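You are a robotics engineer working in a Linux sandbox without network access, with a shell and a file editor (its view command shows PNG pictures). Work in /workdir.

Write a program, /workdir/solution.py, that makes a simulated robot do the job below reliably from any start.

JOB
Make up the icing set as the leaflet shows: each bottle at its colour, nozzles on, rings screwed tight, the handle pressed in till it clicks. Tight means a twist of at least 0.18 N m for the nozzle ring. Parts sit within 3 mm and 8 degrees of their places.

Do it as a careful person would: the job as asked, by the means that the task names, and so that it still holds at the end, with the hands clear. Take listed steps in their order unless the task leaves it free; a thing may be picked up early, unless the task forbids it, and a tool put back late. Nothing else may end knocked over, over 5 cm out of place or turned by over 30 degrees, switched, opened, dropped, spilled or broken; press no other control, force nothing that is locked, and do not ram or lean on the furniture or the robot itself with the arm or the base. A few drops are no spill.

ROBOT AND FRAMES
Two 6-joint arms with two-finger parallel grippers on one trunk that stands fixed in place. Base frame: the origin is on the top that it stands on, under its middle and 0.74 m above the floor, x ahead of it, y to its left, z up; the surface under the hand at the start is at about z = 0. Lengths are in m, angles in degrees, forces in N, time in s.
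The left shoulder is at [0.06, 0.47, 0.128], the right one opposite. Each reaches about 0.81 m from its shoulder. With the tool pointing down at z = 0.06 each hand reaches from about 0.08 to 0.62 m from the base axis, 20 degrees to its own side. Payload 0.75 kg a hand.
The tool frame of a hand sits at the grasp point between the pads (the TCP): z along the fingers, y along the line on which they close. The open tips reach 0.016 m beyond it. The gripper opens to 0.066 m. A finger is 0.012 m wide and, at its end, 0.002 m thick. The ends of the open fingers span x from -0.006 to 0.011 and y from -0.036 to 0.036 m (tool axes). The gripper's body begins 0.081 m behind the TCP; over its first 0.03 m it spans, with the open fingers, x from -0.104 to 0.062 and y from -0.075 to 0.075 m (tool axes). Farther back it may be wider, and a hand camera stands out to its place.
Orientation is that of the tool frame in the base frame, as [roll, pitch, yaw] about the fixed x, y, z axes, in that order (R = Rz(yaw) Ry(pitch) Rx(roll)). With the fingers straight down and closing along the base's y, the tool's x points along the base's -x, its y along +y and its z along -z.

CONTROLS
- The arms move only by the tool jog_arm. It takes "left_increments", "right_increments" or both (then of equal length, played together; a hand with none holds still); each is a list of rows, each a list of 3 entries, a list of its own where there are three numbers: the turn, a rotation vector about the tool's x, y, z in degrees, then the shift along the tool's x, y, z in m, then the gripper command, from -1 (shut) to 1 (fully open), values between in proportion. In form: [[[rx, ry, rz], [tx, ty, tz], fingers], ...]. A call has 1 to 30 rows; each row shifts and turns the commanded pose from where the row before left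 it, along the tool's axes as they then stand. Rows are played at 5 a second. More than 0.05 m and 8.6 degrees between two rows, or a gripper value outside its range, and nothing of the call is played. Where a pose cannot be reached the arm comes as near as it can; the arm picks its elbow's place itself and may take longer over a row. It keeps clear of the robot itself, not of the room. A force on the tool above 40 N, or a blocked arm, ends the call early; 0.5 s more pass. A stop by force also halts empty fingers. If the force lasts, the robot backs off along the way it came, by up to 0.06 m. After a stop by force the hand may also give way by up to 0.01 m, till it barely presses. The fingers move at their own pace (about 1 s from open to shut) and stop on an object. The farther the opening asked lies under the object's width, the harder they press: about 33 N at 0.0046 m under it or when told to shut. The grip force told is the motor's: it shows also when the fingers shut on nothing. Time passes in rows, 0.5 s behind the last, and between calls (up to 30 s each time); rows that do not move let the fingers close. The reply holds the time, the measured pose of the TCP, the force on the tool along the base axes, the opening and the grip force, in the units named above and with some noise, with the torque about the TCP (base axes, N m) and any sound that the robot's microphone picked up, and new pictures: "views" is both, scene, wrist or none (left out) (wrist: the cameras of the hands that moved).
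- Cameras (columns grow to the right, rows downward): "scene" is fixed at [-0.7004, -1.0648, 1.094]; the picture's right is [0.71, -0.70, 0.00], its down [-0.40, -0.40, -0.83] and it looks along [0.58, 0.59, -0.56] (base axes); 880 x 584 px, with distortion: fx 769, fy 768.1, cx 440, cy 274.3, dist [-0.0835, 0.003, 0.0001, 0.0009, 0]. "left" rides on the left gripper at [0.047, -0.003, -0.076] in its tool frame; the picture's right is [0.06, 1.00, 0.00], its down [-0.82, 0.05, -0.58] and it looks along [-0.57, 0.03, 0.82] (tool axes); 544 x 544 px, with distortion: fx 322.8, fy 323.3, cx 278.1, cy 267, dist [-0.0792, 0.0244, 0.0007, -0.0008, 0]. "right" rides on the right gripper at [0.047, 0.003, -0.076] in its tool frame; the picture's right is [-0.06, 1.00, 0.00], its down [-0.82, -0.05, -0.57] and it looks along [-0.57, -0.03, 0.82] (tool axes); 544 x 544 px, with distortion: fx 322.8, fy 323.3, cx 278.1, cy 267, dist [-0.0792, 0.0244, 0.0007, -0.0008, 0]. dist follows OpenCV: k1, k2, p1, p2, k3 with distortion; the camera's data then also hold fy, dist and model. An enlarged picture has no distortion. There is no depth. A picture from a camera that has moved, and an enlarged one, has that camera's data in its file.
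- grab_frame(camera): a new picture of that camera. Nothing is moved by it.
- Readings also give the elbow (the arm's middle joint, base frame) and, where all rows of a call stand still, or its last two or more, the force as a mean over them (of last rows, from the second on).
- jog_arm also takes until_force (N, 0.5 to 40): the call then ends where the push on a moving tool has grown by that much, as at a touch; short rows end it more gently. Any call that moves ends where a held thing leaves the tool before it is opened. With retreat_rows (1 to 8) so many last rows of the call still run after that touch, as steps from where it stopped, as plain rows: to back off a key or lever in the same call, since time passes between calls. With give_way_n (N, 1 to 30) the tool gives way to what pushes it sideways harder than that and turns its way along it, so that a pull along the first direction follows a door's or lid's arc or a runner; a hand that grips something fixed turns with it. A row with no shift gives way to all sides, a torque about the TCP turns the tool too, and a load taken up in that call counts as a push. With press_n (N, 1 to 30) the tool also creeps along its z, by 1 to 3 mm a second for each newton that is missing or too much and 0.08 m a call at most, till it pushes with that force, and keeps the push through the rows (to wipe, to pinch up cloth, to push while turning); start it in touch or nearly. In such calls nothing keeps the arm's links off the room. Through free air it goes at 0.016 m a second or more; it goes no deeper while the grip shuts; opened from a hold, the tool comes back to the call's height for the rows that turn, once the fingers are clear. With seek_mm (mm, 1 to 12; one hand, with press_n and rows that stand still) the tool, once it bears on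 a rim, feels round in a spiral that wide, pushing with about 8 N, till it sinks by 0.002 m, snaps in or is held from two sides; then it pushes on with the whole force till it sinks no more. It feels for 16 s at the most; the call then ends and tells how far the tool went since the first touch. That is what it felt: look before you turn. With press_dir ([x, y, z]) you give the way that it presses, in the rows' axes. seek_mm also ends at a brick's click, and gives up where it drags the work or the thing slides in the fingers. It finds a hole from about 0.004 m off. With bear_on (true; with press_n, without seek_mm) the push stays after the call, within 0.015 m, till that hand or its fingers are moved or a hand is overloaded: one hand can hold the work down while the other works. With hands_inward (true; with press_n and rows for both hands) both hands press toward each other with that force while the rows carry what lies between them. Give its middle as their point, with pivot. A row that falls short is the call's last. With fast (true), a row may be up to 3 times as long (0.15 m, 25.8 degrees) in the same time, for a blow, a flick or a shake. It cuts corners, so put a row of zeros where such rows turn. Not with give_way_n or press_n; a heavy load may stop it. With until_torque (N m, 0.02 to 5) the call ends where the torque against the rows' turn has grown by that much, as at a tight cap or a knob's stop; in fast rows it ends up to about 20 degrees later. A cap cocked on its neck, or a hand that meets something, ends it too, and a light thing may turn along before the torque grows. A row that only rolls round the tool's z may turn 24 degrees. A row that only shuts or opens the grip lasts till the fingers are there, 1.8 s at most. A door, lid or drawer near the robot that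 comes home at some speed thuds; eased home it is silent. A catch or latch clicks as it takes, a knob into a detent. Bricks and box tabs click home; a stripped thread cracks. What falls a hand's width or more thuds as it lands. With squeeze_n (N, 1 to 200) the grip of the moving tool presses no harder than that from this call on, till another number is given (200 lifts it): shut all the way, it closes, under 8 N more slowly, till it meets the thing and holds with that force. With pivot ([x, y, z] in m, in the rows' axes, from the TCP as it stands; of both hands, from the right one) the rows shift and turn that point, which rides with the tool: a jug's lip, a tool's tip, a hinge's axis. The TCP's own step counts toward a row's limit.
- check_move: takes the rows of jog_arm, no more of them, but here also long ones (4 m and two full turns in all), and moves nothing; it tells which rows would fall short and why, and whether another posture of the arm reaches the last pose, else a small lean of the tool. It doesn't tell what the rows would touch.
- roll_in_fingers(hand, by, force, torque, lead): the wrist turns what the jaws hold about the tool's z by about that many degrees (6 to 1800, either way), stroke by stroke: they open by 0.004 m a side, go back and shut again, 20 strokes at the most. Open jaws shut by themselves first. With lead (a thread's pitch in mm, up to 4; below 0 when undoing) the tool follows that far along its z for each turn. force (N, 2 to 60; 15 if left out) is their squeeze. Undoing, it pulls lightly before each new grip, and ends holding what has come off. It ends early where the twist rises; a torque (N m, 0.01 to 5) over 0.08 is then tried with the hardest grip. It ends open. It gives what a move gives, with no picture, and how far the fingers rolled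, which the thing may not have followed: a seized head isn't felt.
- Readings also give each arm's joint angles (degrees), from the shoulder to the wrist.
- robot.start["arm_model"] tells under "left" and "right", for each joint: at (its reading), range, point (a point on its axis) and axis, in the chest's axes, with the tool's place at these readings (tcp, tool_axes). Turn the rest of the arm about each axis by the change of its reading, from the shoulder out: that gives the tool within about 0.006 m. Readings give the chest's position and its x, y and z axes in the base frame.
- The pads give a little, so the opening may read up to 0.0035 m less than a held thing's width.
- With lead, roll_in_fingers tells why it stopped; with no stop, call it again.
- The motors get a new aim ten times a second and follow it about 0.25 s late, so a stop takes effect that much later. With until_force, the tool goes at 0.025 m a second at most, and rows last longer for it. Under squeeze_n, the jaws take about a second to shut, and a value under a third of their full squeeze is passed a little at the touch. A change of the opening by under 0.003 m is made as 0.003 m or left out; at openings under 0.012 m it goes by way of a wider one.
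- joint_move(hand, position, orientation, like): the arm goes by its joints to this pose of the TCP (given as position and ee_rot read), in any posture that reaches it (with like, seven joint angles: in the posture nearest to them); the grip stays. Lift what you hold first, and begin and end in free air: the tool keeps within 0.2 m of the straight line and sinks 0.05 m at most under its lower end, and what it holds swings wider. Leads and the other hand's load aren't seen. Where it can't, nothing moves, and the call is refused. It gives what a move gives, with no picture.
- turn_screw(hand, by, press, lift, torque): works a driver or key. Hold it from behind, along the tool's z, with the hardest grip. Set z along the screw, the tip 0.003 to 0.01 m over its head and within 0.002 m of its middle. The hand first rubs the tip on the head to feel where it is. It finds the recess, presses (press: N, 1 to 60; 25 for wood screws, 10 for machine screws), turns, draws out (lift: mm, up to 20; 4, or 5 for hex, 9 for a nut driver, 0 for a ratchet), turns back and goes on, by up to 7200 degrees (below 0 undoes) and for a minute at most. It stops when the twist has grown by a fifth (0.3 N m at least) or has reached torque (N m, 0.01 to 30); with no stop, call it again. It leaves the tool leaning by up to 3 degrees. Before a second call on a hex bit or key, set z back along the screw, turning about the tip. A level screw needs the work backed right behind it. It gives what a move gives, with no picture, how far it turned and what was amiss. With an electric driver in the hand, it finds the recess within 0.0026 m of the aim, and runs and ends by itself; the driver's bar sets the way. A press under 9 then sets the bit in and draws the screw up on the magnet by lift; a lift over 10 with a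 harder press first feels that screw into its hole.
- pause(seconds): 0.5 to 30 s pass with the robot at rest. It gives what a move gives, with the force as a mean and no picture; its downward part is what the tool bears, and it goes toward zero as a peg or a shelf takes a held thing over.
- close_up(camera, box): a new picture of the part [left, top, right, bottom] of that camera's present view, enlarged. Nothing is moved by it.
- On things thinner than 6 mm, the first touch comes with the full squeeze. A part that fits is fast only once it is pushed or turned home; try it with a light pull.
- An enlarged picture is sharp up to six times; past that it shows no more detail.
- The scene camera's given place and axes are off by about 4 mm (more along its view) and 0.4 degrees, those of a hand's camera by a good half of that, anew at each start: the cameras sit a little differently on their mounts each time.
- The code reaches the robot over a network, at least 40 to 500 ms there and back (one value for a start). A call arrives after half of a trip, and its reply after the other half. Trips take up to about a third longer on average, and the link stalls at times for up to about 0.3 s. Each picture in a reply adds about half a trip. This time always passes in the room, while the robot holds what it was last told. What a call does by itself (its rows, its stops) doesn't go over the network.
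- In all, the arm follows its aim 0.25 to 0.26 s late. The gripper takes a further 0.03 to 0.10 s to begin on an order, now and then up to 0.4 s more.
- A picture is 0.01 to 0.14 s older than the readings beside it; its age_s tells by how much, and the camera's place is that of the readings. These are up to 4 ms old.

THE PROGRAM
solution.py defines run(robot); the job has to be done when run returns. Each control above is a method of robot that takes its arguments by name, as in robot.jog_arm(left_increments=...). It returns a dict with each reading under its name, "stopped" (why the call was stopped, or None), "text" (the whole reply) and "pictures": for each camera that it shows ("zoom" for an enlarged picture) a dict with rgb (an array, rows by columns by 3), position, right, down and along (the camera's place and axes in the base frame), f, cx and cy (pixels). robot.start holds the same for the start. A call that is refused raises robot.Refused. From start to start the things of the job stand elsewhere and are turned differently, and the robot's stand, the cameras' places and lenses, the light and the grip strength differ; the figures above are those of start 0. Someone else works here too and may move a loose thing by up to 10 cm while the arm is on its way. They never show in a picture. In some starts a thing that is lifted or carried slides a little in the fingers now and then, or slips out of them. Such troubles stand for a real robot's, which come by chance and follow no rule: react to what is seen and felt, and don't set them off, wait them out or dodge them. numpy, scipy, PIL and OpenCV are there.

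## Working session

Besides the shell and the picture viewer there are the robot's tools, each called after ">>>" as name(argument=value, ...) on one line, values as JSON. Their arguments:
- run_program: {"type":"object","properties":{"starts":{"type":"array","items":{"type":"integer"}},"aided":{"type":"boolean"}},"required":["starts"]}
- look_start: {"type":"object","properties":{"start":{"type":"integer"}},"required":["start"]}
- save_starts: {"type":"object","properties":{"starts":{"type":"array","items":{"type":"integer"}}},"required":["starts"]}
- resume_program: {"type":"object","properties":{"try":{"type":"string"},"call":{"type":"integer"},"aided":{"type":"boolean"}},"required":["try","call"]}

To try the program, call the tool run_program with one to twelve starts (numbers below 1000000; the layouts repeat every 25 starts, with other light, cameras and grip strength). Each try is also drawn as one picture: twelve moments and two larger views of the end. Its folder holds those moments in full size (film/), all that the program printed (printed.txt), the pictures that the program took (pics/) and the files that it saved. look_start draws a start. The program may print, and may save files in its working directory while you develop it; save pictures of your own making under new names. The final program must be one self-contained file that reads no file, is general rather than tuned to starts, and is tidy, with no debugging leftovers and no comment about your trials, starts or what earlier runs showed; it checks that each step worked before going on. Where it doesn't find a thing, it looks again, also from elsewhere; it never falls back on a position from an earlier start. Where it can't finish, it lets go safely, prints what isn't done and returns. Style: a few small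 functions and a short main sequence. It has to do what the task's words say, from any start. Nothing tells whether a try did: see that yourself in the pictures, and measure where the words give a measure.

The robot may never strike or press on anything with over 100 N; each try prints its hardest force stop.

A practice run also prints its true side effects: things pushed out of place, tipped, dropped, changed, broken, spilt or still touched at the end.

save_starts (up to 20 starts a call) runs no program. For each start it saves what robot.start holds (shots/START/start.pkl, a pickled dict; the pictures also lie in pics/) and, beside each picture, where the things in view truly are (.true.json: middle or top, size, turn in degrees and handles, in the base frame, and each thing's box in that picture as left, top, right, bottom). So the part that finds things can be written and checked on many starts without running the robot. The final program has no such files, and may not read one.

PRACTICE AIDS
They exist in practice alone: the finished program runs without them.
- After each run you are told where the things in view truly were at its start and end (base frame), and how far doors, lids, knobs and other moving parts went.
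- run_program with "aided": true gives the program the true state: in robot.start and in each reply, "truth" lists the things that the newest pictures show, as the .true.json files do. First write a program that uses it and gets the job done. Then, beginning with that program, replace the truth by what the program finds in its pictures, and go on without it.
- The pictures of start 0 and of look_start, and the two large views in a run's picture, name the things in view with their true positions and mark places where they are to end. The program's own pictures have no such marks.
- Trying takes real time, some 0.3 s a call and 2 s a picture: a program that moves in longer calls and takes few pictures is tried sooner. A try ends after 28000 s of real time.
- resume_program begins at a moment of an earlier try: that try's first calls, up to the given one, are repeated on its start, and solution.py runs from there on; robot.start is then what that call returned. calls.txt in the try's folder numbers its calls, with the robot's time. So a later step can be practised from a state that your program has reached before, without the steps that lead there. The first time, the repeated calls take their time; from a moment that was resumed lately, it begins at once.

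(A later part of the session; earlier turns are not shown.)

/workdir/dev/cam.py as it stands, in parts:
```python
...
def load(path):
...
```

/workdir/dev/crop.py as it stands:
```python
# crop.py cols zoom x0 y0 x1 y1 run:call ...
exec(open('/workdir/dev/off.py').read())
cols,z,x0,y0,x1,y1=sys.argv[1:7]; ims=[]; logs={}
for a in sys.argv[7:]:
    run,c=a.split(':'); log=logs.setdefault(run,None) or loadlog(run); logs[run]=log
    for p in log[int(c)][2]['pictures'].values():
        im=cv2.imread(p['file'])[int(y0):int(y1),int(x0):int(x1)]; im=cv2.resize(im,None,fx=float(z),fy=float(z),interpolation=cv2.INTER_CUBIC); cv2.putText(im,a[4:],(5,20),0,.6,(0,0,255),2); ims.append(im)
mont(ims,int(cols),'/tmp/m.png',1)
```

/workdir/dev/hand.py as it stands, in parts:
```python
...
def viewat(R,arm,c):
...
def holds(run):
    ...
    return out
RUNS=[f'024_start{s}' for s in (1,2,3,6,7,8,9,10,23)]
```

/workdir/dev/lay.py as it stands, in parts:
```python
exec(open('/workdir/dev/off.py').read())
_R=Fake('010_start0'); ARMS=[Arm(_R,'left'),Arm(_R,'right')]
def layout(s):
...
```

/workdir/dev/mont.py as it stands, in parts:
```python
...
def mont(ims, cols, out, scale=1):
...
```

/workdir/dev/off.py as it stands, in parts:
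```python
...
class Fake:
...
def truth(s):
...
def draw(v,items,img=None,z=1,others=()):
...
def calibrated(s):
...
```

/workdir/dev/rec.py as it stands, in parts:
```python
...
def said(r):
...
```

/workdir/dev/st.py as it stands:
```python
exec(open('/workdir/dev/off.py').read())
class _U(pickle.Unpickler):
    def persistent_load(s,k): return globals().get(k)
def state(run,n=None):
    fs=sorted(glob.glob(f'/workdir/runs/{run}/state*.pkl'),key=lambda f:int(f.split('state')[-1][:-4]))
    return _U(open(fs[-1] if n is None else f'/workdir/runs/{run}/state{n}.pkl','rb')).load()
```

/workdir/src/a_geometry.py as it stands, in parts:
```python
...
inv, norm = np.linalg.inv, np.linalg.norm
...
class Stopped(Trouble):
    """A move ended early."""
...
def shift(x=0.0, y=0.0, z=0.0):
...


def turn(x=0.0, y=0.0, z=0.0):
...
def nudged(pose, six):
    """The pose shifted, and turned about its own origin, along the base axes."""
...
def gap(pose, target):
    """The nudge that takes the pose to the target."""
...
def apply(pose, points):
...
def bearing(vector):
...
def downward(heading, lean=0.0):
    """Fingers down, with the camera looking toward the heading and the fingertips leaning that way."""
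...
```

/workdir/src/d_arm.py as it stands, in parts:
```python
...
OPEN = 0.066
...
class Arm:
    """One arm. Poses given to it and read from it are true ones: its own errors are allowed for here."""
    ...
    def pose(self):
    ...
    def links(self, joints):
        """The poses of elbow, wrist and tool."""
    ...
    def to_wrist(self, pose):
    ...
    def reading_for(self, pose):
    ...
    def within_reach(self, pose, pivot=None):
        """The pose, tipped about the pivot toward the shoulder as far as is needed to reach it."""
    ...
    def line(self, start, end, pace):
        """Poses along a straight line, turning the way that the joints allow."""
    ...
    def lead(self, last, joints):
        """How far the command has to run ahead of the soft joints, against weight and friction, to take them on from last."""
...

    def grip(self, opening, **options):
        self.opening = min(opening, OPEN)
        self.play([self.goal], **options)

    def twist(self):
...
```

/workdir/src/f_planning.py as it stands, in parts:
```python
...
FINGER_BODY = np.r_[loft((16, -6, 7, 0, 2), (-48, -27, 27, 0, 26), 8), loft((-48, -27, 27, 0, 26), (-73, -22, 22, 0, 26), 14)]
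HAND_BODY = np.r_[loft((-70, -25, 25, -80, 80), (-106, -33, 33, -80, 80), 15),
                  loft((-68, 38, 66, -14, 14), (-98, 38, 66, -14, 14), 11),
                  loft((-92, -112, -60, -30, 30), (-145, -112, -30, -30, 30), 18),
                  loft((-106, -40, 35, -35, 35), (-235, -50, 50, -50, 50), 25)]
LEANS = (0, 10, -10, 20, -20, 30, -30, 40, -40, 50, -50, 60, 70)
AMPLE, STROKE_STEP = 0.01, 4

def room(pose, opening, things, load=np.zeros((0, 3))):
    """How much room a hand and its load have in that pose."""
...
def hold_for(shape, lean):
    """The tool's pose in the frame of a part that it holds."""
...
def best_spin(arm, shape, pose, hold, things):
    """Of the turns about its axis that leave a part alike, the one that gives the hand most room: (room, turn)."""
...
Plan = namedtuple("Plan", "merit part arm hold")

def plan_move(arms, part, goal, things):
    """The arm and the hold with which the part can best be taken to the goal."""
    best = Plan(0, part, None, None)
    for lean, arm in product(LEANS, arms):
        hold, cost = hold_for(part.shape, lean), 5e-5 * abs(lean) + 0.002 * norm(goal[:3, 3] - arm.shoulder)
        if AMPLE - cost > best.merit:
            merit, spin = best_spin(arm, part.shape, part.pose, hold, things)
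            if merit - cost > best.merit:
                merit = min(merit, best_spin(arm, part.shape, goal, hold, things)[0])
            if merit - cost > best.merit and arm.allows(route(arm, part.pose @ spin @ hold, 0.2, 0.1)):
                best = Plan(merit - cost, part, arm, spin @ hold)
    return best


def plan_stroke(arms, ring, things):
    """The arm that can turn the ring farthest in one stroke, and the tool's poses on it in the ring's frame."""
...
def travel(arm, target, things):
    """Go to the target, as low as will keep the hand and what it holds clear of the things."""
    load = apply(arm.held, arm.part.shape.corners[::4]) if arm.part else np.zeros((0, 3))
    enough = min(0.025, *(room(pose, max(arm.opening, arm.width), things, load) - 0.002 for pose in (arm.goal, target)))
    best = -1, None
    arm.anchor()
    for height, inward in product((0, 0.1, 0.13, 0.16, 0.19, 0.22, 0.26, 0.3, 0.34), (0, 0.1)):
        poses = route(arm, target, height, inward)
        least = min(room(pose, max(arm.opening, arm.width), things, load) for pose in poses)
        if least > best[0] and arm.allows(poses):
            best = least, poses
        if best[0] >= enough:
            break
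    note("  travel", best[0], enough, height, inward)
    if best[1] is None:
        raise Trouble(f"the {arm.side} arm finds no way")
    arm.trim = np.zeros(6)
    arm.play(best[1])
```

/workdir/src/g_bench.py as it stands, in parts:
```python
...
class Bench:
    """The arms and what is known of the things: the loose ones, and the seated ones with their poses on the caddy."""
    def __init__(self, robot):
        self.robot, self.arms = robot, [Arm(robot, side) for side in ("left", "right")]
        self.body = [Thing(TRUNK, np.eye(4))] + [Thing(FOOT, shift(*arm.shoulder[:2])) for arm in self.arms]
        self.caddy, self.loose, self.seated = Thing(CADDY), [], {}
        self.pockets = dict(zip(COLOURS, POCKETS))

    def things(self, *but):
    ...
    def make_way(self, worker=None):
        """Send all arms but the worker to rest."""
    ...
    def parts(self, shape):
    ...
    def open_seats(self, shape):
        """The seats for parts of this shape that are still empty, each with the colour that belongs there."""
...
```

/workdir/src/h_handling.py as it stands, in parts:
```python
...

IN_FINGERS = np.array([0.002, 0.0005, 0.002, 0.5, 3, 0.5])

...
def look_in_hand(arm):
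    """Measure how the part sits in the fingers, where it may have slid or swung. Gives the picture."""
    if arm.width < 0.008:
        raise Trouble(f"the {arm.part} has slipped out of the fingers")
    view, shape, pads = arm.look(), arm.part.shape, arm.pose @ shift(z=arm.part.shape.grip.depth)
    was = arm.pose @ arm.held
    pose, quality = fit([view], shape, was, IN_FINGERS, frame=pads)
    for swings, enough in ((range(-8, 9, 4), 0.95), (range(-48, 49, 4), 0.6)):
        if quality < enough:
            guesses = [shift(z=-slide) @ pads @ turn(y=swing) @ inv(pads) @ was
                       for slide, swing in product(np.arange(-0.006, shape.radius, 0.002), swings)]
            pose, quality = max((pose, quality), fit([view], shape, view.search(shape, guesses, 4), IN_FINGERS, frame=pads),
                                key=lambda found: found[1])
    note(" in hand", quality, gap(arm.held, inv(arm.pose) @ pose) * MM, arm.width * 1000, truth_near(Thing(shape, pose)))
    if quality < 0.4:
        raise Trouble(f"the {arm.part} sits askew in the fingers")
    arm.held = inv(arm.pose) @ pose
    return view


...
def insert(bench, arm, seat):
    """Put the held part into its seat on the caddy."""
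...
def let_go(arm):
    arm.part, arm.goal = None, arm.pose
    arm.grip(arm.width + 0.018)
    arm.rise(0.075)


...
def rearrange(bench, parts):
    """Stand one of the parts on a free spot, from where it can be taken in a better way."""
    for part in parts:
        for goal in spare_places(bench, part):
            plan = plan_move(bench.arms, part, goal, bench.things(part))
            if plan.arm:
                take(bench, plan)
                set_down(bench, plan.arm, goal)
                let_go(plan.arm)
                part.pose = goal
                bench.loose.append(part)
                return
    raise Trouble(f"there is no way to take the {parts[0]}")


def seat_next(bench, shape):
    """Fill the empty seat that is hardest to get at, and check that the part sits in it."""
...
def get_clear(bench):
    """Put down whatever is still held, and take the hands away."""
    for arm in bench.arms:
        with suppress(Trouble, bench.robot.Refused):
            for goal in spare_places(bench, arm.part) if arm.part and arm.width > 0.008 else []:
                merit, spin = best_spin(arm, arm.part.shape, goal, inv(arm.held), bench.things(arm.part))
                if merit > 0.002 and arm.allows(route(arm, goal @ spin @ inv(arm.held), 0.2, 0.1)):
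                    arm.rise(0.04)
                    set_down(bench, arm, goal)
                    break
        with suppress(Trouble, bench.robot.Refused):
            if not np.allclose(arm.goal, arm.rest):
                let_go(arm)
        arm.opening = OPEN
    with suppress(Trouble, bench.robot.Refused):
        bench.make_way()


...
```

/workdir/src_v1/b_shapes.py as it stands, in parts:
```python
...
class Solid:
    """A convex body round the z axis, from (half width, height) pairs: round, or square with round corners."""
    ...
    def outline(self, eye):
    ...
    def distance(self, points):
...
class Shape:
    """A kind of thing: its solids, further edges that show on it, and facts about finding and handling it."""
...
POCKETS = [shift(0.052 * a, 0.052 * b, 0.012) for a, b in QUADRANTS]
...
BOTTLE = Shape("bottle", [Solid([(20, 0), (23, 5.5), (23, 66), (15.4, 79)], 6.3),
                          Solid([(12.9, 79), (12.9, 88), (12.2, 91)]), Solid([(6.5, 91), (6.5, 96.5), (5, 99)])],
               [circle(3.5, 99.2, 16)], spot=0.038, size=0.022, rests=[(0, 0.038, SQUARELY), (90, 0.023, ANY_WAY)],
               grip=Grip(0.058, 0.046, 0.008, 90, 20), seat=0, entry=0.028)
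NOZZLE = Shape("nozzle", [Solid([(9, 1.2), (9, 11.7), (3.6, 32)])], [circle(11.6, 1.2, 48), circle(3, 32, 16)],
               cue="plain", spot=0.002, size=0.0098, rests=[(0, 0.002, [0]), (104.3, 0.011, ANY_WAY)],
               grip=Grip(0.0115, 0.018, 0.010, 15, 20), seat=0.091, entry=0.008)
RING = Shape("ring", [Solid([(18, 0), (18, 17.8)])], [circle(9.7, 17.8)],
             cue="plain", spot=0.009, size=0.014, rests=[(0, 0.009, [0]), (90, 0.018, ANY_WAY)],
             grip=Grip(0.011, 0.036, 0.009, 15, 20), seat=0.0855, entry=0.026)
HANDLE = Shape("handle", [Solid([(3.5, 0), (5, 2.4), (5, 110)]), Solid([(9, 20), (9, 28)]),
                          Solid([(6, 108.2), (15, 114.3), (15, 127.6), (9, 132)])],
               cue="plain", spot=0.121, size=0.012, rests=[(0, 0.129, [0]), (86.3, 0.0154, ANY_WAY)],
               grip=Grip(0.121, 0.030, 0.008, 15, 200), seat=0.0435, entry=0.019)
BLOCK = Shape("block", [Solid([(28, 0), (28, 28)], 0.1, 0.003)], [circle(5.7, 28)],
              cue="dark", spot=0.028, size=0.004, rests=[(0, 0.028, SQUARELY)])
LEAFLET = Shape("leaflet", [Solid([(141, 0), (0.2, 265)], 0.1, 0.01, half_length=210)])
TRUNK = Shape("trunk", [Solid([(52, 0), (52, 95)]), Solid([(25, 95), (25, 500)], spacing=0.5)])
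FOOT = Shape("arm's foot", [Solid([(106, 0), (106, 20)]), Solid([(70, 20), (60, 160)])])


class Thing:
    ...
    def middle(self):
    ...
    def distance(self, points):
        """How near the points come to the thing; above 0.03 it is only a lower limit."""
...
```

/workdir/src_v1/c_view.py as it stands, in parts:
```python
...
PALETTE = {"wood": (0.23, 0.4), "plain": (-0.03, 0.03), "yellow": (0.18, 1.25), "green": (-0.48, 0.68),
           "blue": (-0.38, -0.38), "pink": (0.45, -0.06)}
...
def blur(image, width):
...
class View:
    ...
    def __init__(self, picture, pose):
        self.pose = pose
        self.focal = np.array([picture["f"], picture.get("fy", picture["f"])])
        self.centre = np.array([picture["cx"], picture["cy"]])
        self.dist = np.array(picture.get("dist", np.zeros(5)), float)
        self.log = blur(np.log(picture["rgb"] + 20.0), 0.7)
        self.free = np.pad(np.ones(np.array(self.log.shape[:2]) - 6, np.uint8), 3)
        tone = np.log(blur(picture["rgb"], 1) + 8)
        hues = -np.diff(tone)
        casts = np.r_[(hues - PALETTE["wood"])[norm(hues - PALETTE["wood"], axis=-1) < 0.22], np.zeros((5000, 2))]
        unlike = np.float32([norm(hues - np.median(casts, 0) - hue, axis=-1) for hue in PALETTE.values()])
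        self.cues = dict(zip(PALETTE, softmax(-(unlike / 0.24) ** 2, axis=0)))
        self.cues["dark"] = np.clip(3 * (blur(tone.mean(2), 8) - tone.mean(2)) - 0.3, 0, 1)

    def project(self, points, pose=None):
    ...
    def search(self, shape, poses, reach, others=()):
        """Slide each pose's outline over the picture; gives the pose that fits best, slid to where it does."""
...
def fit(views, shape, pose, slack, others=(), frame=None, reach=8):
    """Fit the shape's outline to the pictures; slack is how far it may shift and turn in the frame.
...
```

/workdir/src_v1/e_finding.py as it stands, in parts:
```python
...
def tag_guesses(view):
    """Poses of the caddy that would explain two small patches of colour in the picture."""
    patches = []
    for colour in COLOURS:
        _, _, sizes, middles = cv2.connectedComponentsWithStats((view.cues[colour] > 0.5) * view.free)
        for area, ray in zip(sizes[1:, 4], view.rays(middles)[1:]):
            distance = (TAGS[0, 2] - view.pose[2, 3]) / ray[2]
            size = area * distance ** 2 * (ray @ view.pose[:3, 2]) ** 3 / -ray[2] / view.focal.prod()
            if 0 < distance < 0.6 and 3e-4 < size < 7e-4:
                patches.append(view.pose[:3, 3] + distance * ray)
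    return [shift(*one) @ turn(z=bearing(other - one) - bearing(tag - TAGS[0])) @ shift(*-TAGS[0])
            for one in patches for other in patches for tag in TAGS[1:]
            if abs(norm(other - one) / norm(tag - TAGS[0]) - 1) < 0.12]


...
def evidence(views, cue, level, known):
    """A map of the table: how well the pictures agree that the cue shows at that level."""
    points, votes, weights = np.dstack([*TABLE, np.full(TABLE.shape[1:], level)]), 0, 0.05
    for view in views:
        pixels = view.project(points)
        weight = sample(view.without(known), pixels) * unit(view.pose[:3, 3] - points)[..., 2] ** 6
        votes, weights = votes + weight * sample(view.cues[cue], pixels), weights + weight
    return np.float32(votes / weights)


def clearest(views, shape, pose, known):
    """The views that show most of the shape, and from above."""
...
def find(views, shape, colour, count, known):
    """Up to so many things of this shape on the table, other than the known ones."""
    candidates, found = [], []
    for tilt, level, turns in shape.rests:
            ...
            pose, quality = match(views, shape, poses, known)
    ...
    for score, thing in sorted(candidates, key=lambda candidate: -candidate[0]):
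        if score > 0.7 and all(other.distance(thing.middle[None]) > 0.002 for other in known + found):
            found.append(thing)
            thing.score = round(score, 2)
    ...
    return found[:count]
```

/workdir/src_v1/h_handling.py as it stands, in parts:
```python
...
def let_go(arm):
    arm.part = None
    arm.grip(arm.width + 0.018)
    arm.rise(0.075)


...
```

>>> run_program(starts=[6], aided=true)

```text
start 6: the program ran to its end; ended at 64 s after 196 calls; force stops 0; side effects: none; picture: runs/025_start6/film.png
truly, at the start (base frame, m): icing caddy middle [0.293, -0.003, 0.031], turned -5.0 degrees; pink icing bottle middle [0.315, -0.298, 0.049], turned 78.0 degrees; star nozzle middle [0.071, 0.078, 0.016], turned -117.0 degrees; yellow icing bottle middle [0.357, 0.176, 0.049], turned -100.0 degrees; star nozzle middle [-0.011, 0.129, 0.016], turned 105.0 degrees; blue icing bottle middle [0.372, -0.21, 0.049], turned 169.0 degrees; star nozzle middle [0.173, 0.194, 0.016], turned -144.0 degrees; green icing bottle middle [0.392, 0.317, 0.049], turned 156.0 degrees; star nozzle middle [0.272, 0.243, 0.016], turned 170.0 degrees; nozzle ring middle [0.069, -0.107, 0.009], turned 86.0 degrees; nozzle ring middle [0.253, -0.369, 0.009], turned -47.0 degrees; nozzle ring middle [0.18, -0.155, 0.009], turned -59.0 degrees; nozzle ring middle [0.101, -0.204, 0.009], turned -135.0 degrees; caddy handle middle [0.223, 0.281, 0.012], turned -103.0 degrees; handle block middle [0.23, 0.34, 0.014], turned -90.0 degrees; icing set leaflet middle [0.577, -0.106, 0.133], turned -98.0 degrees
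truly, at the end (base frame, m): icing caddy middle [0.293, -0.003, 0.031], turned -5.0 degrees; pink icing bottle middle [0.315, -0.298, 0.049], turned 78.0 degrees; star nozzle middle [0.071, 0.078, 0.016], turned -117.0 degrees; yellow icing bottle middle [0.357, 0.176, 0.049], turned -100.0 degrees; star nozzle middle [-0.011, 0.129, 0.016], turned 105.0 degrees; blue icing bottle middle [0.372, -0.21, 0.049], turned 169.0 degrees; star nozzle middle [0.173, 0.194, 0.016], turned -144.0 degrees; green icing bottle middle [0.392, 0.317, 0.049], turned 156.0 degrees; star nozzle middle [0.272, 0.243, 0.016], turned 170.0 degrees; nozzle ring middle [0.069, -0.107, 0.009], turned 86.0 degrees; nozzle ring middle [0.253, -0.369, 0.009], turned -47.0 degrees; nozzle ring middle [0.18, -0.155, 0.009], turned -59.0 degrees; caddy handle middle [0.223, 0.281, 0.012], turned -103.0 degrees; handle block middle [0.23, 0.34, 0.014], turned -90.0 degrees; icing set leaflet middle [0.577, -0.106, 0.133], turned -98.0 degrees
real 61 cpu 3
```

```bash
cd /workdir && cat > dev/c4.py <<'E'
import pickle,re,collections
D=pickle.load(open('/workdir/runs/025_start6/probe.pkl','rb')); T=collections.defaultdict(dict)
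for z,b,h,t in D:
    m=re.search(r'\(row (\d+): ([^;]*)',t)
    T[z,b][h]=('%2d%s'%(27-(int(m[1])-3),'b' if 'body' in m[2] else 's' if 'self' in m[2] else '?') if m else ' - ')
for z in (.02,.07,.12,.17,.22,.3): print(z,' | '.join(' '.join(T[z,b].get(h,' . ') for h in range(0,360,45)) for b in (-30,0,30,60,90)))
print(collections.Counter(re.search(r'\(row (\d+): ([^;]*)',t)[2] for *_,t in D if 'short' in t))
E
python3 dev/c4.py
```

```text
0.02 27? 27?  .  27? 27? 27? 27? 27? |  8b  9b 10b  9b 11b  9b 10b  9b |  7b  8b 10b 10b  8b 11b 10b 10b | 10b  8b  .  10b 10b 12b  8b 10b | 10b  9b  .   9b 10b  9b 13b  9b
0.07 27? 27?  .  27? 27? 27? 27? 27? |  6b  6b  8?  6b 10b  6b  8b  6b |  5b  4b  9?  8b  8b  8b  8b  8b |  8b  6b  .   8b  8b 11b  5b  8b |  9b  6b  .   7b  9b  9b 12b  8b
0.12 27? 27?  .  27? 27? 27? 27? 27? |  4b  4b  8?  3b  8b  3b  5b  4b |  4b  2b  9?  6b  7b  4b  6b  6b |  4b  5b  .   7b  4b 10b  5b  7b |  8b  6b  .   8b  8b 10b 10b  8b
0.17  .   .   .   .   .   .   .   .  |  2b  2b  8?  2b  6b  2b  4b  2b |  3b  1b  9?  4b  6b  1b  4b  4b |  3b  1b  .   6b  4b  8b  5b  5b |  7b  6b  .   8b  7b 11b  4b  8b
0.22  .   .   .   .   .   .   .   .  |  1b  0b  8?  0b  5b  0b  2b  0b |  1b  0b 10?  1b  5b  0b  3b  2b |  1b  0b  .   3b  4b  6b  3b  3b |  2b  0b  .   6b  4b 10b  4b  6b
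0.3  .   .   .   .   .   .   .   .  |  .   .   .   .   .   .   .   .  |  -   -  10?  -   3b  -   -   -  |  -   -   .   -   3b  -   -   -  |  -   -   .   -   4b  8b  2b  - 
Counter({"the arm would meet the robot's body": 147, 'the arm is stretched': 16, 'joint 6 at its end (1 is at the shoulder)': 9, 'joint 2 at its end (1 is at the shoulder)': 5})
```

```bash
cd /workdir && cat > dev/c5.py <<'E'
exec(open('/workdir/dev/off.py').read())
import re
D=pickle.load(open('/workdir/runs/025_start6/probe.pkl','rb')); P=[]; K=[]
finger=FINGER_BODY+[0,OPEN/2,0]; body=np.r_[finger,finger*[1,-1,1],HAND_BODY]
for z,b,h,t in D:
    m=re.search(r'\(row (\d+): ([^;]*)',t)
    if m and 'body' in m[2]:
        r=(27-(int(m[1])-3)+.5)/100; P.append(apply(turn(z=b)@shift(r,0,z)@turn(z=-b)@downward(h),body)); K.append((z,b,h))
P=np.array(P)
def dist(v):
    x0,lean,rp,rb,hb,y0=v; d=np.array([-np.sin(lean),0,np.cos(lean)]); q=P-[x0,y0,.1]; s=np.maximum(q@d,-.05); pole=norm(q-s[...,None]*d,axis=-1)-rp
    base=np.maximum(norm(P[...,:2],axis=-1)-rb,P[...,2]-hb)
    return np.minimum(pole,base).min(1)
a=least_squares(dist,[0,.35,.035,.06,.06,0],loss='soft_l1',f_scale=.004); print(np.round(a.x,3).tolist(),np.percentile(a.fun*1000,[0,5,25,50,75,95,100]))
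print([(k,round(f*1000)) for k,f in zip(K,a.fun) if abs(f)>.012])
E
python3 dev/c5.py
```

```text
[0.014, 0.335, 0.004, 0.05, 0.054, 0.01] [-5.7 -2.5 -1.5 -0.1  1.   6.9 14.2]
[((0.12, 0, 315), 14), ((0.17, 0, 315), 13), ((0.22, 30, 315), 13)]
```

```bash
cd /workdir && cp -r src src_v2 && python3 - <<'E'
import re
def sub(f,a,b,n=1):
    s=open(f).read(); assert s.count(a)>=1,(f,a); open(f,'w').write(s.replace(a,b))
sub('src/b_shapes.py','''TRUNK = Shape("trunk", [Solid([(52, 0), (52, 95)]), Solid([(25, 95), (25, 500)], spacing=0.5)])''',
'''TRUNK = Shape("trunk", [Solid([(52, 0), (52, 60), (32, 95)])])
POLE = Shape("pole", [Solid([(23, 0), (23, 500)], spacing=0.5)])''')
sub('src/g_bench.py','''        self.body = [Thing(TRUNK, np.eye(4))] + [Thing(FOOT, shift(*arm.shoulder[:2])) for arm in self.arms]
''','''        self.body = [Thing(TRUNK, np.eye(4)), Thing(POLE, shift(0.012, 0, 0.06) @ turn(y=-19)),
                     *(Thing(FOOT, shift(*arm.shoulder[:2])) for arm in self.arms)]
''')
E
cat > dev/ed.py <<'E'
def sub(f,a,b):
    import glob
    f=glob.glob(f'/workdir/src/{f}_*.py')[0]; s=open(f).read(); assert s.count(a)==1,(f,s.count(a),a); open(f,'w').write(s.replace(a,b))
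def fun(f,name,new):
    "replace a whole def (top level or method)"
    import glob,re
    f=glob.glob(f'/workdir/src/{f}_*.py')[0]; s=open(f).read()
    m=re.search(r'^( *)def '+name+r'\(.*?\n(?=\n+(?:\1|)[^\s]|\n*\Z)',s,re.S|re.M); assert m,name
    open(f,'w').write(s[:m.start()]+new.lstrip('\n')+s[m.end():])
E
cat > dev/c6.py <<'E'
exec(open('/workdir/dev/off.py').read())
Arm.anchor=lambda s:None
R,arms,V,P,_=calibrated(6); ims=[]
PL=Shape("pole", [Solid([(23, 0), (23, 500)], spacing=0.004)])
V=sorted(V,key=lambda v:-len(v.outline(TRUNK,np.eye(4))[0]))[:6:2]
for v in V: ims.append(draw(v,[(TRUNK,np.eye(4),(0,255,0)),(PL,shift(0.012, 0, 0.06) @ turn(y=-19),(0,0,255))]))
mont(ims,3,'/tmp/m.png',1)
E
python3 dev/c6.py
```

```text
Traceback (most recent call last):
  File "/workdir/dev/c6.py", line 3, in <module>
    R,arms,V,P,_=calibrated(6); ims=[]
                 ~~~~~~~~~~^^^
  File "<string>", line 47, in calibrated
  File "<string>", line 27, in allviews
  File "<string>", line 24, in __init__
  File "<string>", line 11, in loadlog
FileNotFoundError: [Errno 2] No such file or directory: '/workdir/runs/010_start6/log.pkl'
```

View /tmp/m.png

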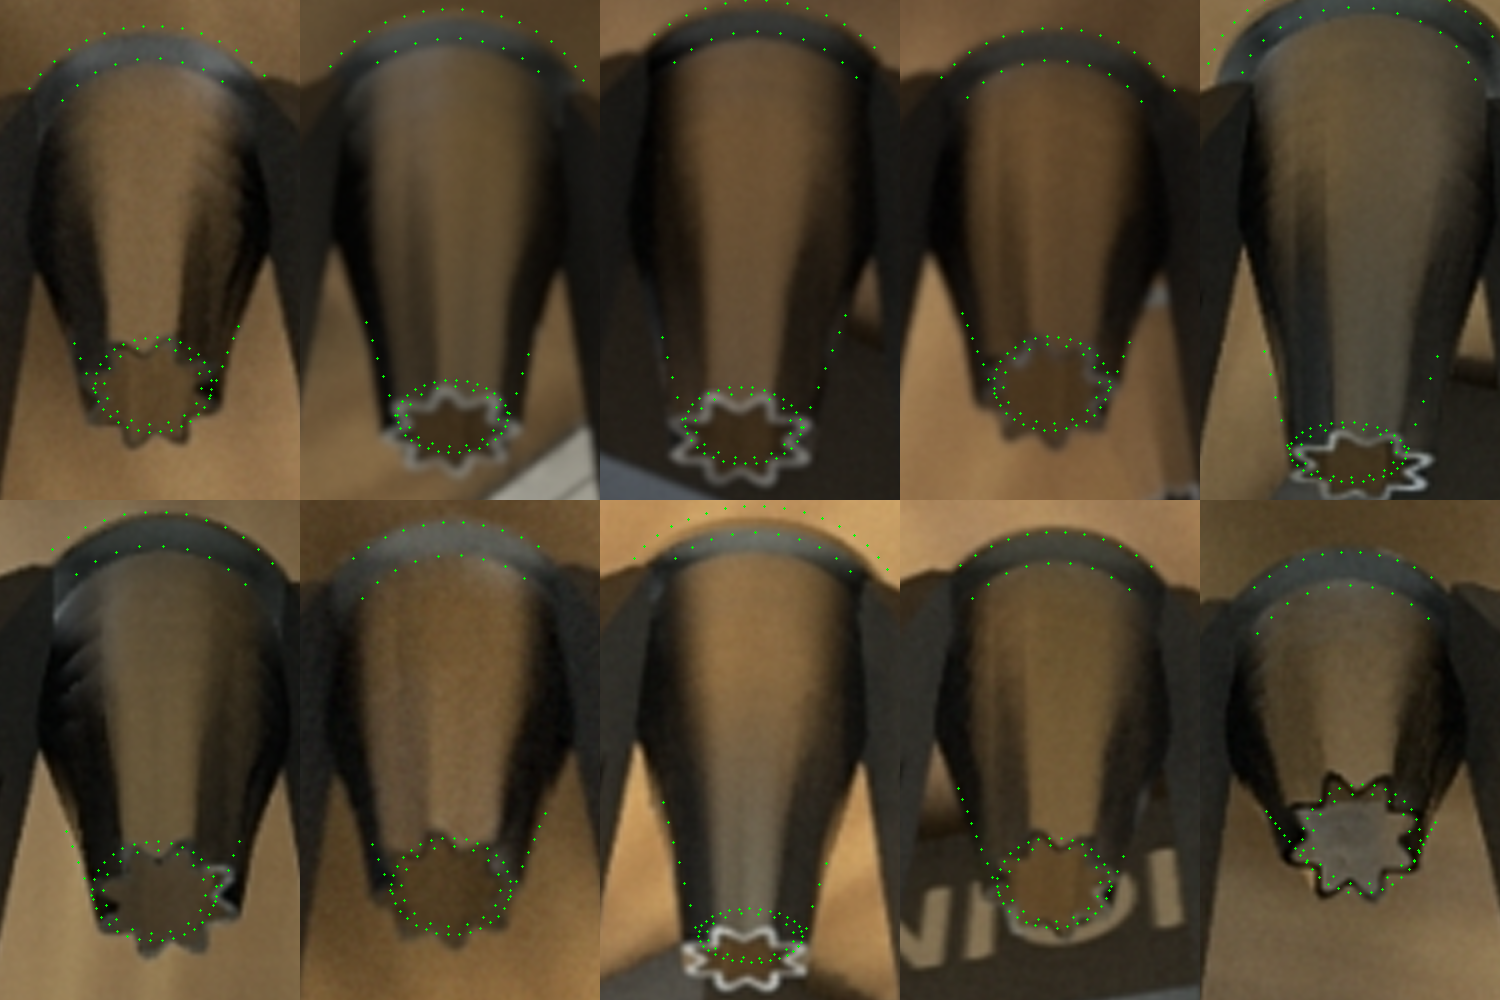

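```bash
cd /workdir && rm /tmp/m.png; cat >> dev/hand.py <<'E'
def survey_views(run,lo=0,hi=62,n=None):
    R=Fake(run); b=state(run,n); A={a.side:a for a in b.arms}
    return b,[viewat(R,A[kw['camera']],i) for i,(nm,kw,r) in enumerate(R.log) if nm=='grab_frame' and lo<=i<=hi]
E
cat > dev/c6.py <<'E'
exec(open('/workdir/dev/hand.py').read())
b,V=survey_views('024_start6'); ims=[]
PL=Shape("pole", [Solid([(23, 0), (23, 500)], spacing=0.004)])
V=sorted(V,key=lambda v:-len(v.outline(TRUNK,np.eye(4))[0]))[:6:2]
for v in V: ims.append(draw(v,[(TRUNK,np.eye(4),(0,255,0)),(PL,shift(0.012, 0, 0.06) @ turn(y=-19),(0,0,255))]))
mont(ims,3,'/tmp/m.png',1)
E
python3 dev/c6.py && echo ok
```

```text
ok
```

View /tmp/m.png

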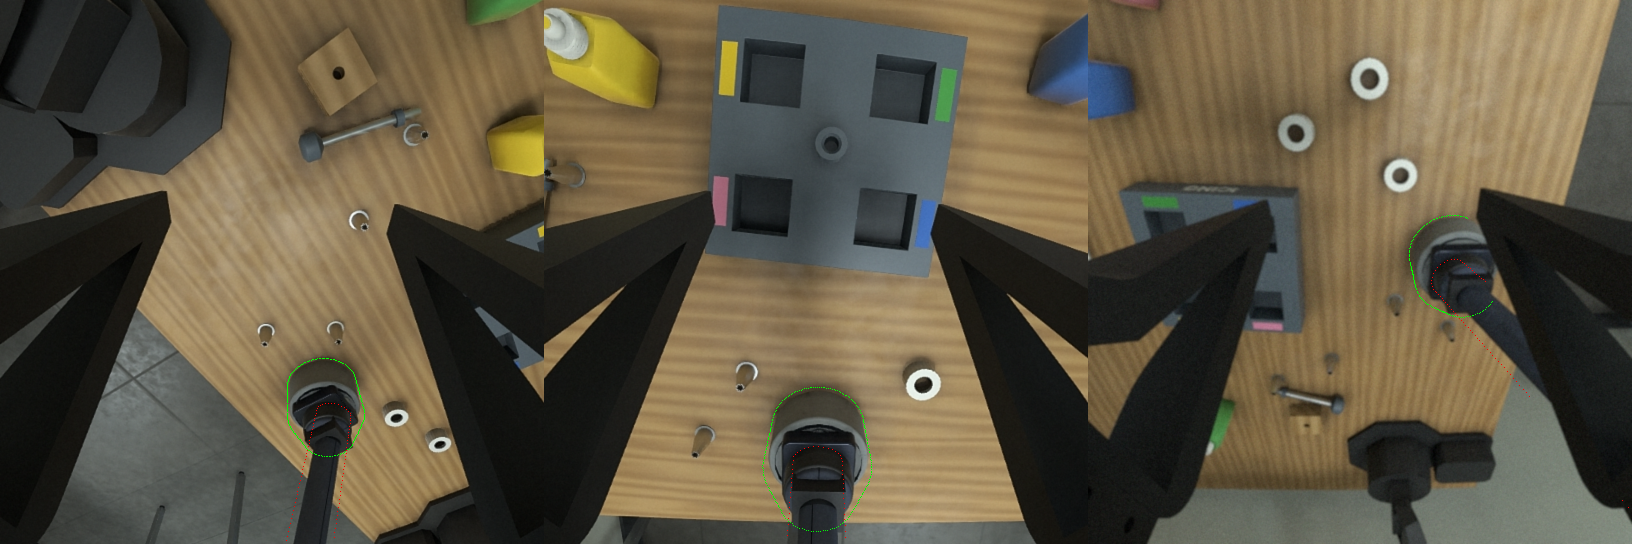

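```bash
cd /workdir
for k in bottle nozzle ring handle; do echo -n "$k: "; cat runs/024_*/notes.txt | grep " seat " | grep $k | sed 's/.*'$k' //' | awk '{print $1}' | sort -n | awk '{a[NR]=$1} END{print NR, a[1],a[2],a[3],a[4],a[5],a[6],a[7],a[8], "...", a[int(NR/4)], a[int(NR/2)], a[NR]}'; done; for k in bottle nozzle ring handle; do echo -n "measure $k: "; cat runs/024_*/notes.txt | grep " measure " | grep $k | sed 's/.*'$k' //' | awk '{print $1}' | sort -n | awk '{a[NR]=$1} END{print NR, a[1],a[2],a[3],a[4],a[5],a[6],a[7],a[8],a[9],a[10],a[11],a[12], "...", a[int(NR/4)], a[int(NR/2)], a[NR]}'; done; grep -h "find nozzle" runs/024_*/notes.txt | sed 's/np.float64//g; s/[()]//g' | cut -d' ' -f4- | tr '\n' ' ' | cut -c1-1500
```

```text
bottle: 136 0.209 0.66 0.67 0.682 0.691 0.697 0.704 0.707 ... 0.83 0.901 1
nozzle: 116 0.381 0.387 0.388 0.544 0.556 0.561 0.565 0.576 ... 0.635 0.677 0.807
ring: 84 0.705 0.77 0.78 0.789 0.795 0.799 0.804 0.818 ... 0.868 0.905 0.973
handle: 7 0.743 0.759 0.77 0.808 0.811 0.811 0.837  ... 0.743 0.77 0.837
measure bottle: 74 0.772 0.779 0.783 0.785 0.8 0.806 0.808 0.813 0.818 0.819 0.822 0.824 ... 0.839 0.869 0.933
measure nozzle: 77 0.101 0.226 0.344 0.585 0.593 0.652 0.654 0.654 0.657 0.659 0.693 0.693 ... 0.719 0.777 0.893
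measure ring: 274 0.761 0.763 0.824 0.826 0.826 0.826 0.833 0.833 0.838 0.838 0.839 0.84 ... 0.886 0.921 0.993
measure handle: 24 0 0.575 0.802 0.803 0.804 0.804 0.828 0.831 0.834 0.842 0.845 0.851 ... 0.804 0.851 1
[1.09, 1.04, 0.95, 0.92, 0.82] [1.19, 1.1, 1.09, 1.05, 0.94, 0.91, 0.77, 0.74] [1.16] [1.17, 1.13, 1.06, 1.0, 0.84, 0.83, 0.78] [1.12, 1.07, 1.06, 1.06, 0.97, 0.81] [1.2, 1.15, 1.05, 0.9] [1.16, 1.11, 1.09, 1.07, 0.83] [1.03] [1.13] [] [0.93, 0.76] [] [0.91] [] [1.17, 1.16, 1.1, 1.06, 0.89] [1.18, 1.14, 1.14, 1.14, 0.9] [1.19, 1.14] [1.15, 1.06, 0.93] [1.18, 1.16, 1.12, 1.12] [0.86] [1.2, 1.16, 1.15, 1.09, 0.8, 0.72] [1.21, 1.19, 1.15, 1.14] [1.19, 1.18, 1.16, 0.84] [1.2, 1.15, 1.11, 1.1, 0.81] 
```

```bash
cd /workdir && cat > dev/c7.py <<'E'
exec(open('/workdir/dev/hand.py').read())
note=lambda *a:None
ims=[]
for s in (1,10,2,23,3,6,8,9):
    b,V=survey_views(f'024_start{s}',n=62); b.body=Bench(Fake('010_start0')).body
    known=[t for t in b.things() if t.shape is not NOZZLE]
    T=[t['centre'] for t in truth(s) if 'star' in t['name']]; out=[]
    for t in find(V,NOZZLE,None,9,known):
        d=min(norm((c-t.middle)[:2]) for c in T); out.append((float(t.score),'ok' if d<.008 else ((t.middle[:2]*1000).round().astype(int).tolist(),'U' if t.pose[2,2]>.9 else 'L')))
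        if d>.008 and t.score>.8 or d<.008 and t.score<1.03:
            v=clearest(V,NOZZLE,t.pose,known)[0]; im=draw(v,[(NOZZLE,t.pose,(0,255,0) if d<.008 else (0,0,255))],z=2.9); c=(v.project(t.middle)*2.9).astype(int)
            im=cv2.getRectSubPix(im,(200,200),(float(c[0]),float(c[1]))); cv2.putText(im,f'{s} {t.score}',(3,15),0,.5,(255,255,255),1); ims.append(im)
    print(s,out)
mont(ims,7,'/tmp/m.png',1)
E
python3 dev/c7.py
```

```text
1 [(1.09, ([194, -39], 'U')), (1.07, ([285, 148], 'U')), (0.95, 'ok'), (0.93, 'ok'), (0.9, ([-38, -423], 'L')), (0.76, ([-57, 425], 'L'))]
10 [(1.2, 'ok'), (1.1, 'ok'), (1.09, 'ok'), (1.05, 'ok'), (0.92, ([44, 153], 'L')), (0.92, ([-48, 397], 'L')), (0.75, ([-45, -398], 'L'))]
2 [(1.17, 'ok'), (1.13, 'ok'), (1.09, 'ok'), (1.0, 'ok'), (0.96, ([-40, 397], 'L')), (0.78, ([326, 213], 'L')), (0.74, ([-40, -428], 'L'))]
23 [(1.12, 'ok'), (1.07, 'ok'), (1.06, 'ok'), (1.06, 'ok'), (0.94, ([-47, 396], 'L')), (0.74, ([-49, -401], 'L'))]
3 [(1.16, 'ok'), (1.11, 'ok'), (1.09, 'ok'), (1.07, 'ok'), (0.79, ([50, 153], 'L'))]
6 [(1.17, 'ok'), (1.16, 'ok'), (1.07, 'ok'), (1.06, 'ok')]
8 [(1.2, 'ok'), (1.16, 'ok'), (1.15, 'ok'), (1.09, 'ok'), (0.8, ([-52, -423], 'L')), (0.71, ([42, 69], 'L'))]
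9 [(1.2, 'ok'), (1.12, 'ok'), (1.11, 'ok'), (1.1, 'ok'), (0.83, ([-35, 399], 'L'))]
```

View /tmp/m.png

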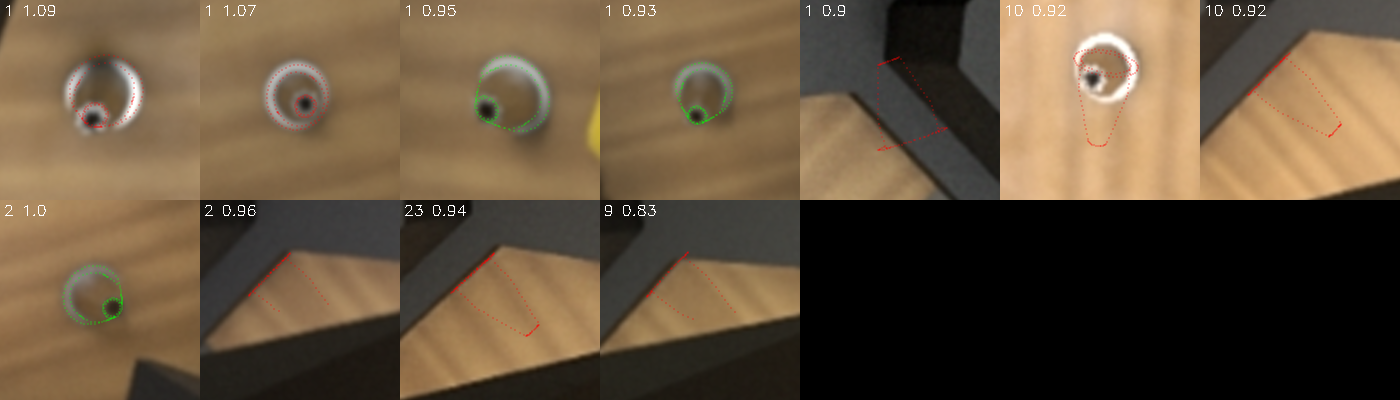

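```bash
cd /workdir && python3 - <<'E'
import sys; sys.path.insert(0,'dev')
from ed import *
sub('b','''FOOT = Shape("arm's foot", [Solid([(106, 0), (106, 20)]), Solid([(70, 20), (60, 160)])])
''','''FOOT = Shape("arm's foot", [Solid([(106, 0), (106, 20)]), Solid([(70, 20), (60, 160)])])
HEEL = Shape("arm's heel", [Solid([(60, 0), (60, 70)], 15)])
''')
sub('g','''        self.body = [Thing(TRUNK, np.eye(4)), Thing(POLE, shift(0.012, 0, 0.06) @ turn(y=-19)),
                     *(Thing(FOOT, shift(*arm.shoulder[:2])) for arm in self.arms)]
''','''        self.body = [Thing(TRUNK, np.eye(4)), Thing(POLE, shift(0.012, 0, 0.06) @ turn(y=-19))]
        for x, y, _ in (arm.shoulder for arm in self.arms):
            self.body += [Thing(FOOT, shift(x, y)), Thing(HEEL, shift(x - 0.13, y))]
''')
sub('c','''        self.cues = dict(zip(PALETTE, softmax(-(unlike / 0.24) ** 2, axis=0)))
        self.cues["dark"] = np.clip(3 * (blur(tone.mean(2), 8) - tone.mean(2)) - 0.3, 0, 1)
''','''        self.cues = dict(zip(PALETTE, np.uint8(255 * softmax(-(unlike / 0.24) ** 2, axis=0))))
        self.cues["dark"] = np.uint8(255 * np.clip(3 * (blur(tone.mean(2), 8) - tone.mean(2)) - 0.3, 0, 1))
''')
sub('e','view.cues[colour] > 0.5','view.cues[colour] > 127')
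sub('e','return np.float32(votes / weights)','return np.float32(votes / weights / 255)')
sub('e','''        if score > 0.7 and all(other.distance(thing.middle[None]) > 0.002 for other in known + found):
''','''        if (score > 0.7 and all(other.distance(thing.middle[None]) > 0.002 for other in known)
                and all(norm(other.middle - thing.middle) > 1.2 * shape.radius for other in found)):
''')
fun('d','allows','''
    def aims(self, poses):
        """The commands that take the tool through these poses, from the present one on."""
        aims, path = [self.aim], [self.joints(self.reading)] * 4 + [self.joints(self.reading_for(pose)) for pose in poses]
        for last, joints in zip(path, path[4:]):
            whole = gap(aims[-1], nudged(self.links(joints + self.lead(last, joints))[2], self.trim))
            count = int(max(norm(whole[:3]) / 0.045, norm(whole[3:]) / 8.4)) + 1
            aims += [nudged(aims[-1], whole * (i + 1) / count) for i in range(count)]
        return aims

    def allows(self, poses):
        """Whether the robot would take the tool through these poses, once the other arm has made way."""
        aims = self.aims(poses)
        aims = aims[:1] + aims[:0:-(len(aims) // 30 + 1)][::-1]
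        text = self.robot.check_move(**{self.side + "_increments": list(map(self.row, aims, aims[1:]))})["text"]
        return "short" not in text or "other arm" in text
''')
fun('d','play','''
    def play(self, poses, opening=None, **options):
        """Take the tool through these poses, and then the fingers to the opening."""
        aims = self.aims(poses)
        rows = list(map(self.row, aims, aims[1:]))
        self.aim, self.goal, self.opening = aims[-1], poses[-1], self.opening if opening is None else opening
        rows.append([[0, 0, 0], [0, 0, 0], 2 * self.opening / OPEN - 1])
        for first in range(0, len(rows), 30):
            self.reply = self.robot.jog_arm(**{self.side + "_increments": rows[first:first + 30]}, **options)
            self.heard += str(self.reply.get("heard", ""))
            if said(self.reply).count('|'): note("SAID", said(self.reply))
            if self.reply["stopped"] or "out of reach" in self.reply["text"]:
                self.aim, self.goal, self.trim = self.reading, self.pose, np.zeros(6)
                raise Stopped(self.reply["stopped"] or f"the {self.side} arm fell short")
''')
fun('d','grip','''
    def grip(self, opening, **options):
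        self.play([self.pose], min(opening, OPEN), **options)
''')
sub('h','IN_FINGERS = np.array([0.002, 0.0005, 0.002, 0.5, 3, 0.5])','IN_FINGERS = np.array([0.0007, 0.0005, 0.0007, 0.3, 1, 0.3])')
sub('h','(range(-8, 9, 4), 0.95)','(range(-8, 9, 4), 0.85)')
sub('h','''            pose, quality = max((pose, quality), fit([view], shape, view.search(shape, guesses, 4), IN_FINGERS, frame=pads),
                                key=lambda found: found[1])
''','''            slid, better = fit([view], shape, view.search(shape, guesses, 4), IN_FINGERS, frame=pads)
            if better > quality + 0.15:
                pose, quality = slid, better
''')
sub('h','''    arm.part, arm.goal = None, arm.pose
''','''    arm.part = None
''')
sub('f','LEANS = (0, 10, -10, 20, -20, 30, -30, 40, -40, 50, -50, 60, 70)','LEANS = sorted(range(-170, 171, 10), key=abs)')
fun('f','plan_move','''
def plan_move(arms, part, goal, things):
    """The arm and the hold with which the part can best be taken to the goal."""
    best = Plan(-1, part, None, None)
    for lean, arm in product(LEANS, arms):
        hold, cost = hold_for(part.shape, lean), 5e-5 * abs(lean) + 0.002 * norm(goal[:3, 3] - arm.shoulder)
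        merit, needed = AMPLE, max(best.merit + cost, 0)
        for pose in (goal, part.pose):
            if merit > needed:
                there, spin = best_spin(arm, part.shape, pose, hold, things)
                merit = min(merit, there)
        if merit > needed and any(arm.allows(route(arm, part.pose @ spin @ hold, 0.2, lane)) for lane in LANES):
            best = Plan(merit - cost, part, arm, spin @ hold)
    return best
''')
sub('f','AMPLE, STROKE_STEP','LANES = (1, 0.18, 0.11, 0.04)\nAMPLE, STROKE_STEP')
fun('f','route','''
def route(arm, target, height, lane):
    """Poses up to the height, across the table within a lane along its middle, and down to the target."""
    up, over = (arm.within_reach(shift(np.clip(pose[0, 3], 0.28 - lane, 0.28 + lane) - pose[0, 3], 0,
                                       max(height - pose[2, 3], 0)) @ pose) for pose in (arm.goal, target))
    corners = [arm.goal, up, over, target]
    return [pose for start, end in zip(corners, corners[1:]) for pose in arm.line(start, end, 0.03)]
''')
sub('f','''    for height, inward in product((0, 0.1, 0.13, 0.16, 0.19, 0.22, 0.26, 0.3, 0.34), (0, 0.1)):
        poses = route(arm, target, height, inward)''','''    for height, lane in product((0, 0.1, 0.13, 0.16, 0.19, 0.22, 0.26, 0.3, 0.34), LANES):
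        poses = route(arm, target, height, lane)''')
sub('f','enough, height, inward)','enough, height, lane)')
sub('h','0.2, 0.1)):','0.2, 1)):')
E
cat > dev/kine.py <<'E'
"""kinematic dry run of the whole job: python3 dev/kine.py [seed] layouts..."""
exec(open('/workdir/dev/st.py').read())
Arm.anchor=lambda s:None
_R=Fake('010_start0'); LOG=[]
def note(*a): LOG.append(a)
def world(s):
    b=Bench(_R)
    for t in truth(s):
        P=shift(*t['centre'][:2])@turn(z=t['yaw']); n=t['name']
        if n=='icing caddy': b.caddy.pose=P
        elif 'bottle' in n: b.loose.append(Thing(BOTTLE,P,n.split()[0]))
        elif 'star' in n: b.loose.append(Thing(NOZZLE,P))
        elif 'ring' in n: b.loose.append(Thing(RING,P))
        elif 'block' in n: b.loose.append(Thing(BLOCK,P))
        elif 'leaflet' in n: b.loose.append(Thing(LEAFLET,P@turn(z=90)@shift(.0445)))
        elif t['tilt']<20: b.loose.append(Thing(HANDLE,P@shift(z=.008)))
        else: b.loose.append(Thing(HANDLE,shift(z=.0119)@P@turn(z=HY)@turn(y=86.3)@shift(z=-.066)))
    b.pockets=dict(zip(('yellow','pink','blue','green'),POCKETS))
    for a in b.arms: a.goal=a.rest
    return b
HY=-90
Arm.pose=property(lambda s:s.goal); Arm.reading=property(lambda s:getattr(s,'goal',np.eye(4)))
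Arm.width=property(lambda s:s.part.shape.grip.width if s.part else s.opening)
def _allows(a,poses):
    return all(room(p,OPEN,B.body[:2])>0 and norm(a.to_wrist(p))<.603 and a.joints(p)[2]<162 and a.joints(p)[1]<82 and abs(a.joints(p)[5])<178 for p in poses[::2])
Arm.allows=_allows
def _play(a,poses,opening=None,**k):
    a.goal=poses[-1]; a.opening=a.opening if opening is None else opening
Arm.play=_play
def measure(bench,arm,part,slack): return part.pose
def look_in_hand(arm): pass
def close_on(arm,part,force): arm.opening=0
Bench.check_caddy=lambda s,v:None
def dry(b,shapes=(BOTTLE,NOZZLE,RING,HANDLE)):
    global B; B=b; del LOG[:]; err=''
    try:
        for sh in shapes:
            while b.open_seats(sh): seat_next(b,sh)
        b.make_way()
    except Trouble as e: err='!!! '+str(e)
    o=''
    for a in LOG:
        if a[0]=='TAKE': o+=f' {a[1].shape.name[0]}{a[2][0].upper()}{a[3]}'
        if a[0]=='SET DOWN': o+='>table'
        if a[0]=='  travel' and a[1]<.006: o+=f'(t{a[1]*1000:.0f})'
        if a[0]==' carry' and a[1]<.003: o+=f'(c{a[1]*1000:.0f})'
    return o+err
if __name__=='__main__' and sys.argv[0].endswith('kine.py'):
    for s in map(int,sys.argv[1:]):
        t=time.time(); print(s,dry(world(s)),round(time.time()-t),flush=True)
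E
cat > /tmp/t.py <<'E'
exec(open('/workdir/dev/st.py').read())
for s in (1,6,7,8,9,10,23):
    b=state(f'024_start{s}',62); h=b.parts(HANDLE)[0]; print(s,round(bearing(h.pose[:3,2])-[t['yaw'] for t in truth(s) if t['name']=='caddy handle'][0])%360,end='; ')
E
python3 /tmp/t.py; python3 dev/kine.py 6 10 23
```

```text
1 265; 6 266; 7 253; 8 101; 9 248; 10 263; 23 108; 6  bL20!!! a green bottle is not to be seen 1
10  bR20!!! a pink bottle is not to be seen 1
23  bL10!!! a yellow bottle is not to be seen 0
```

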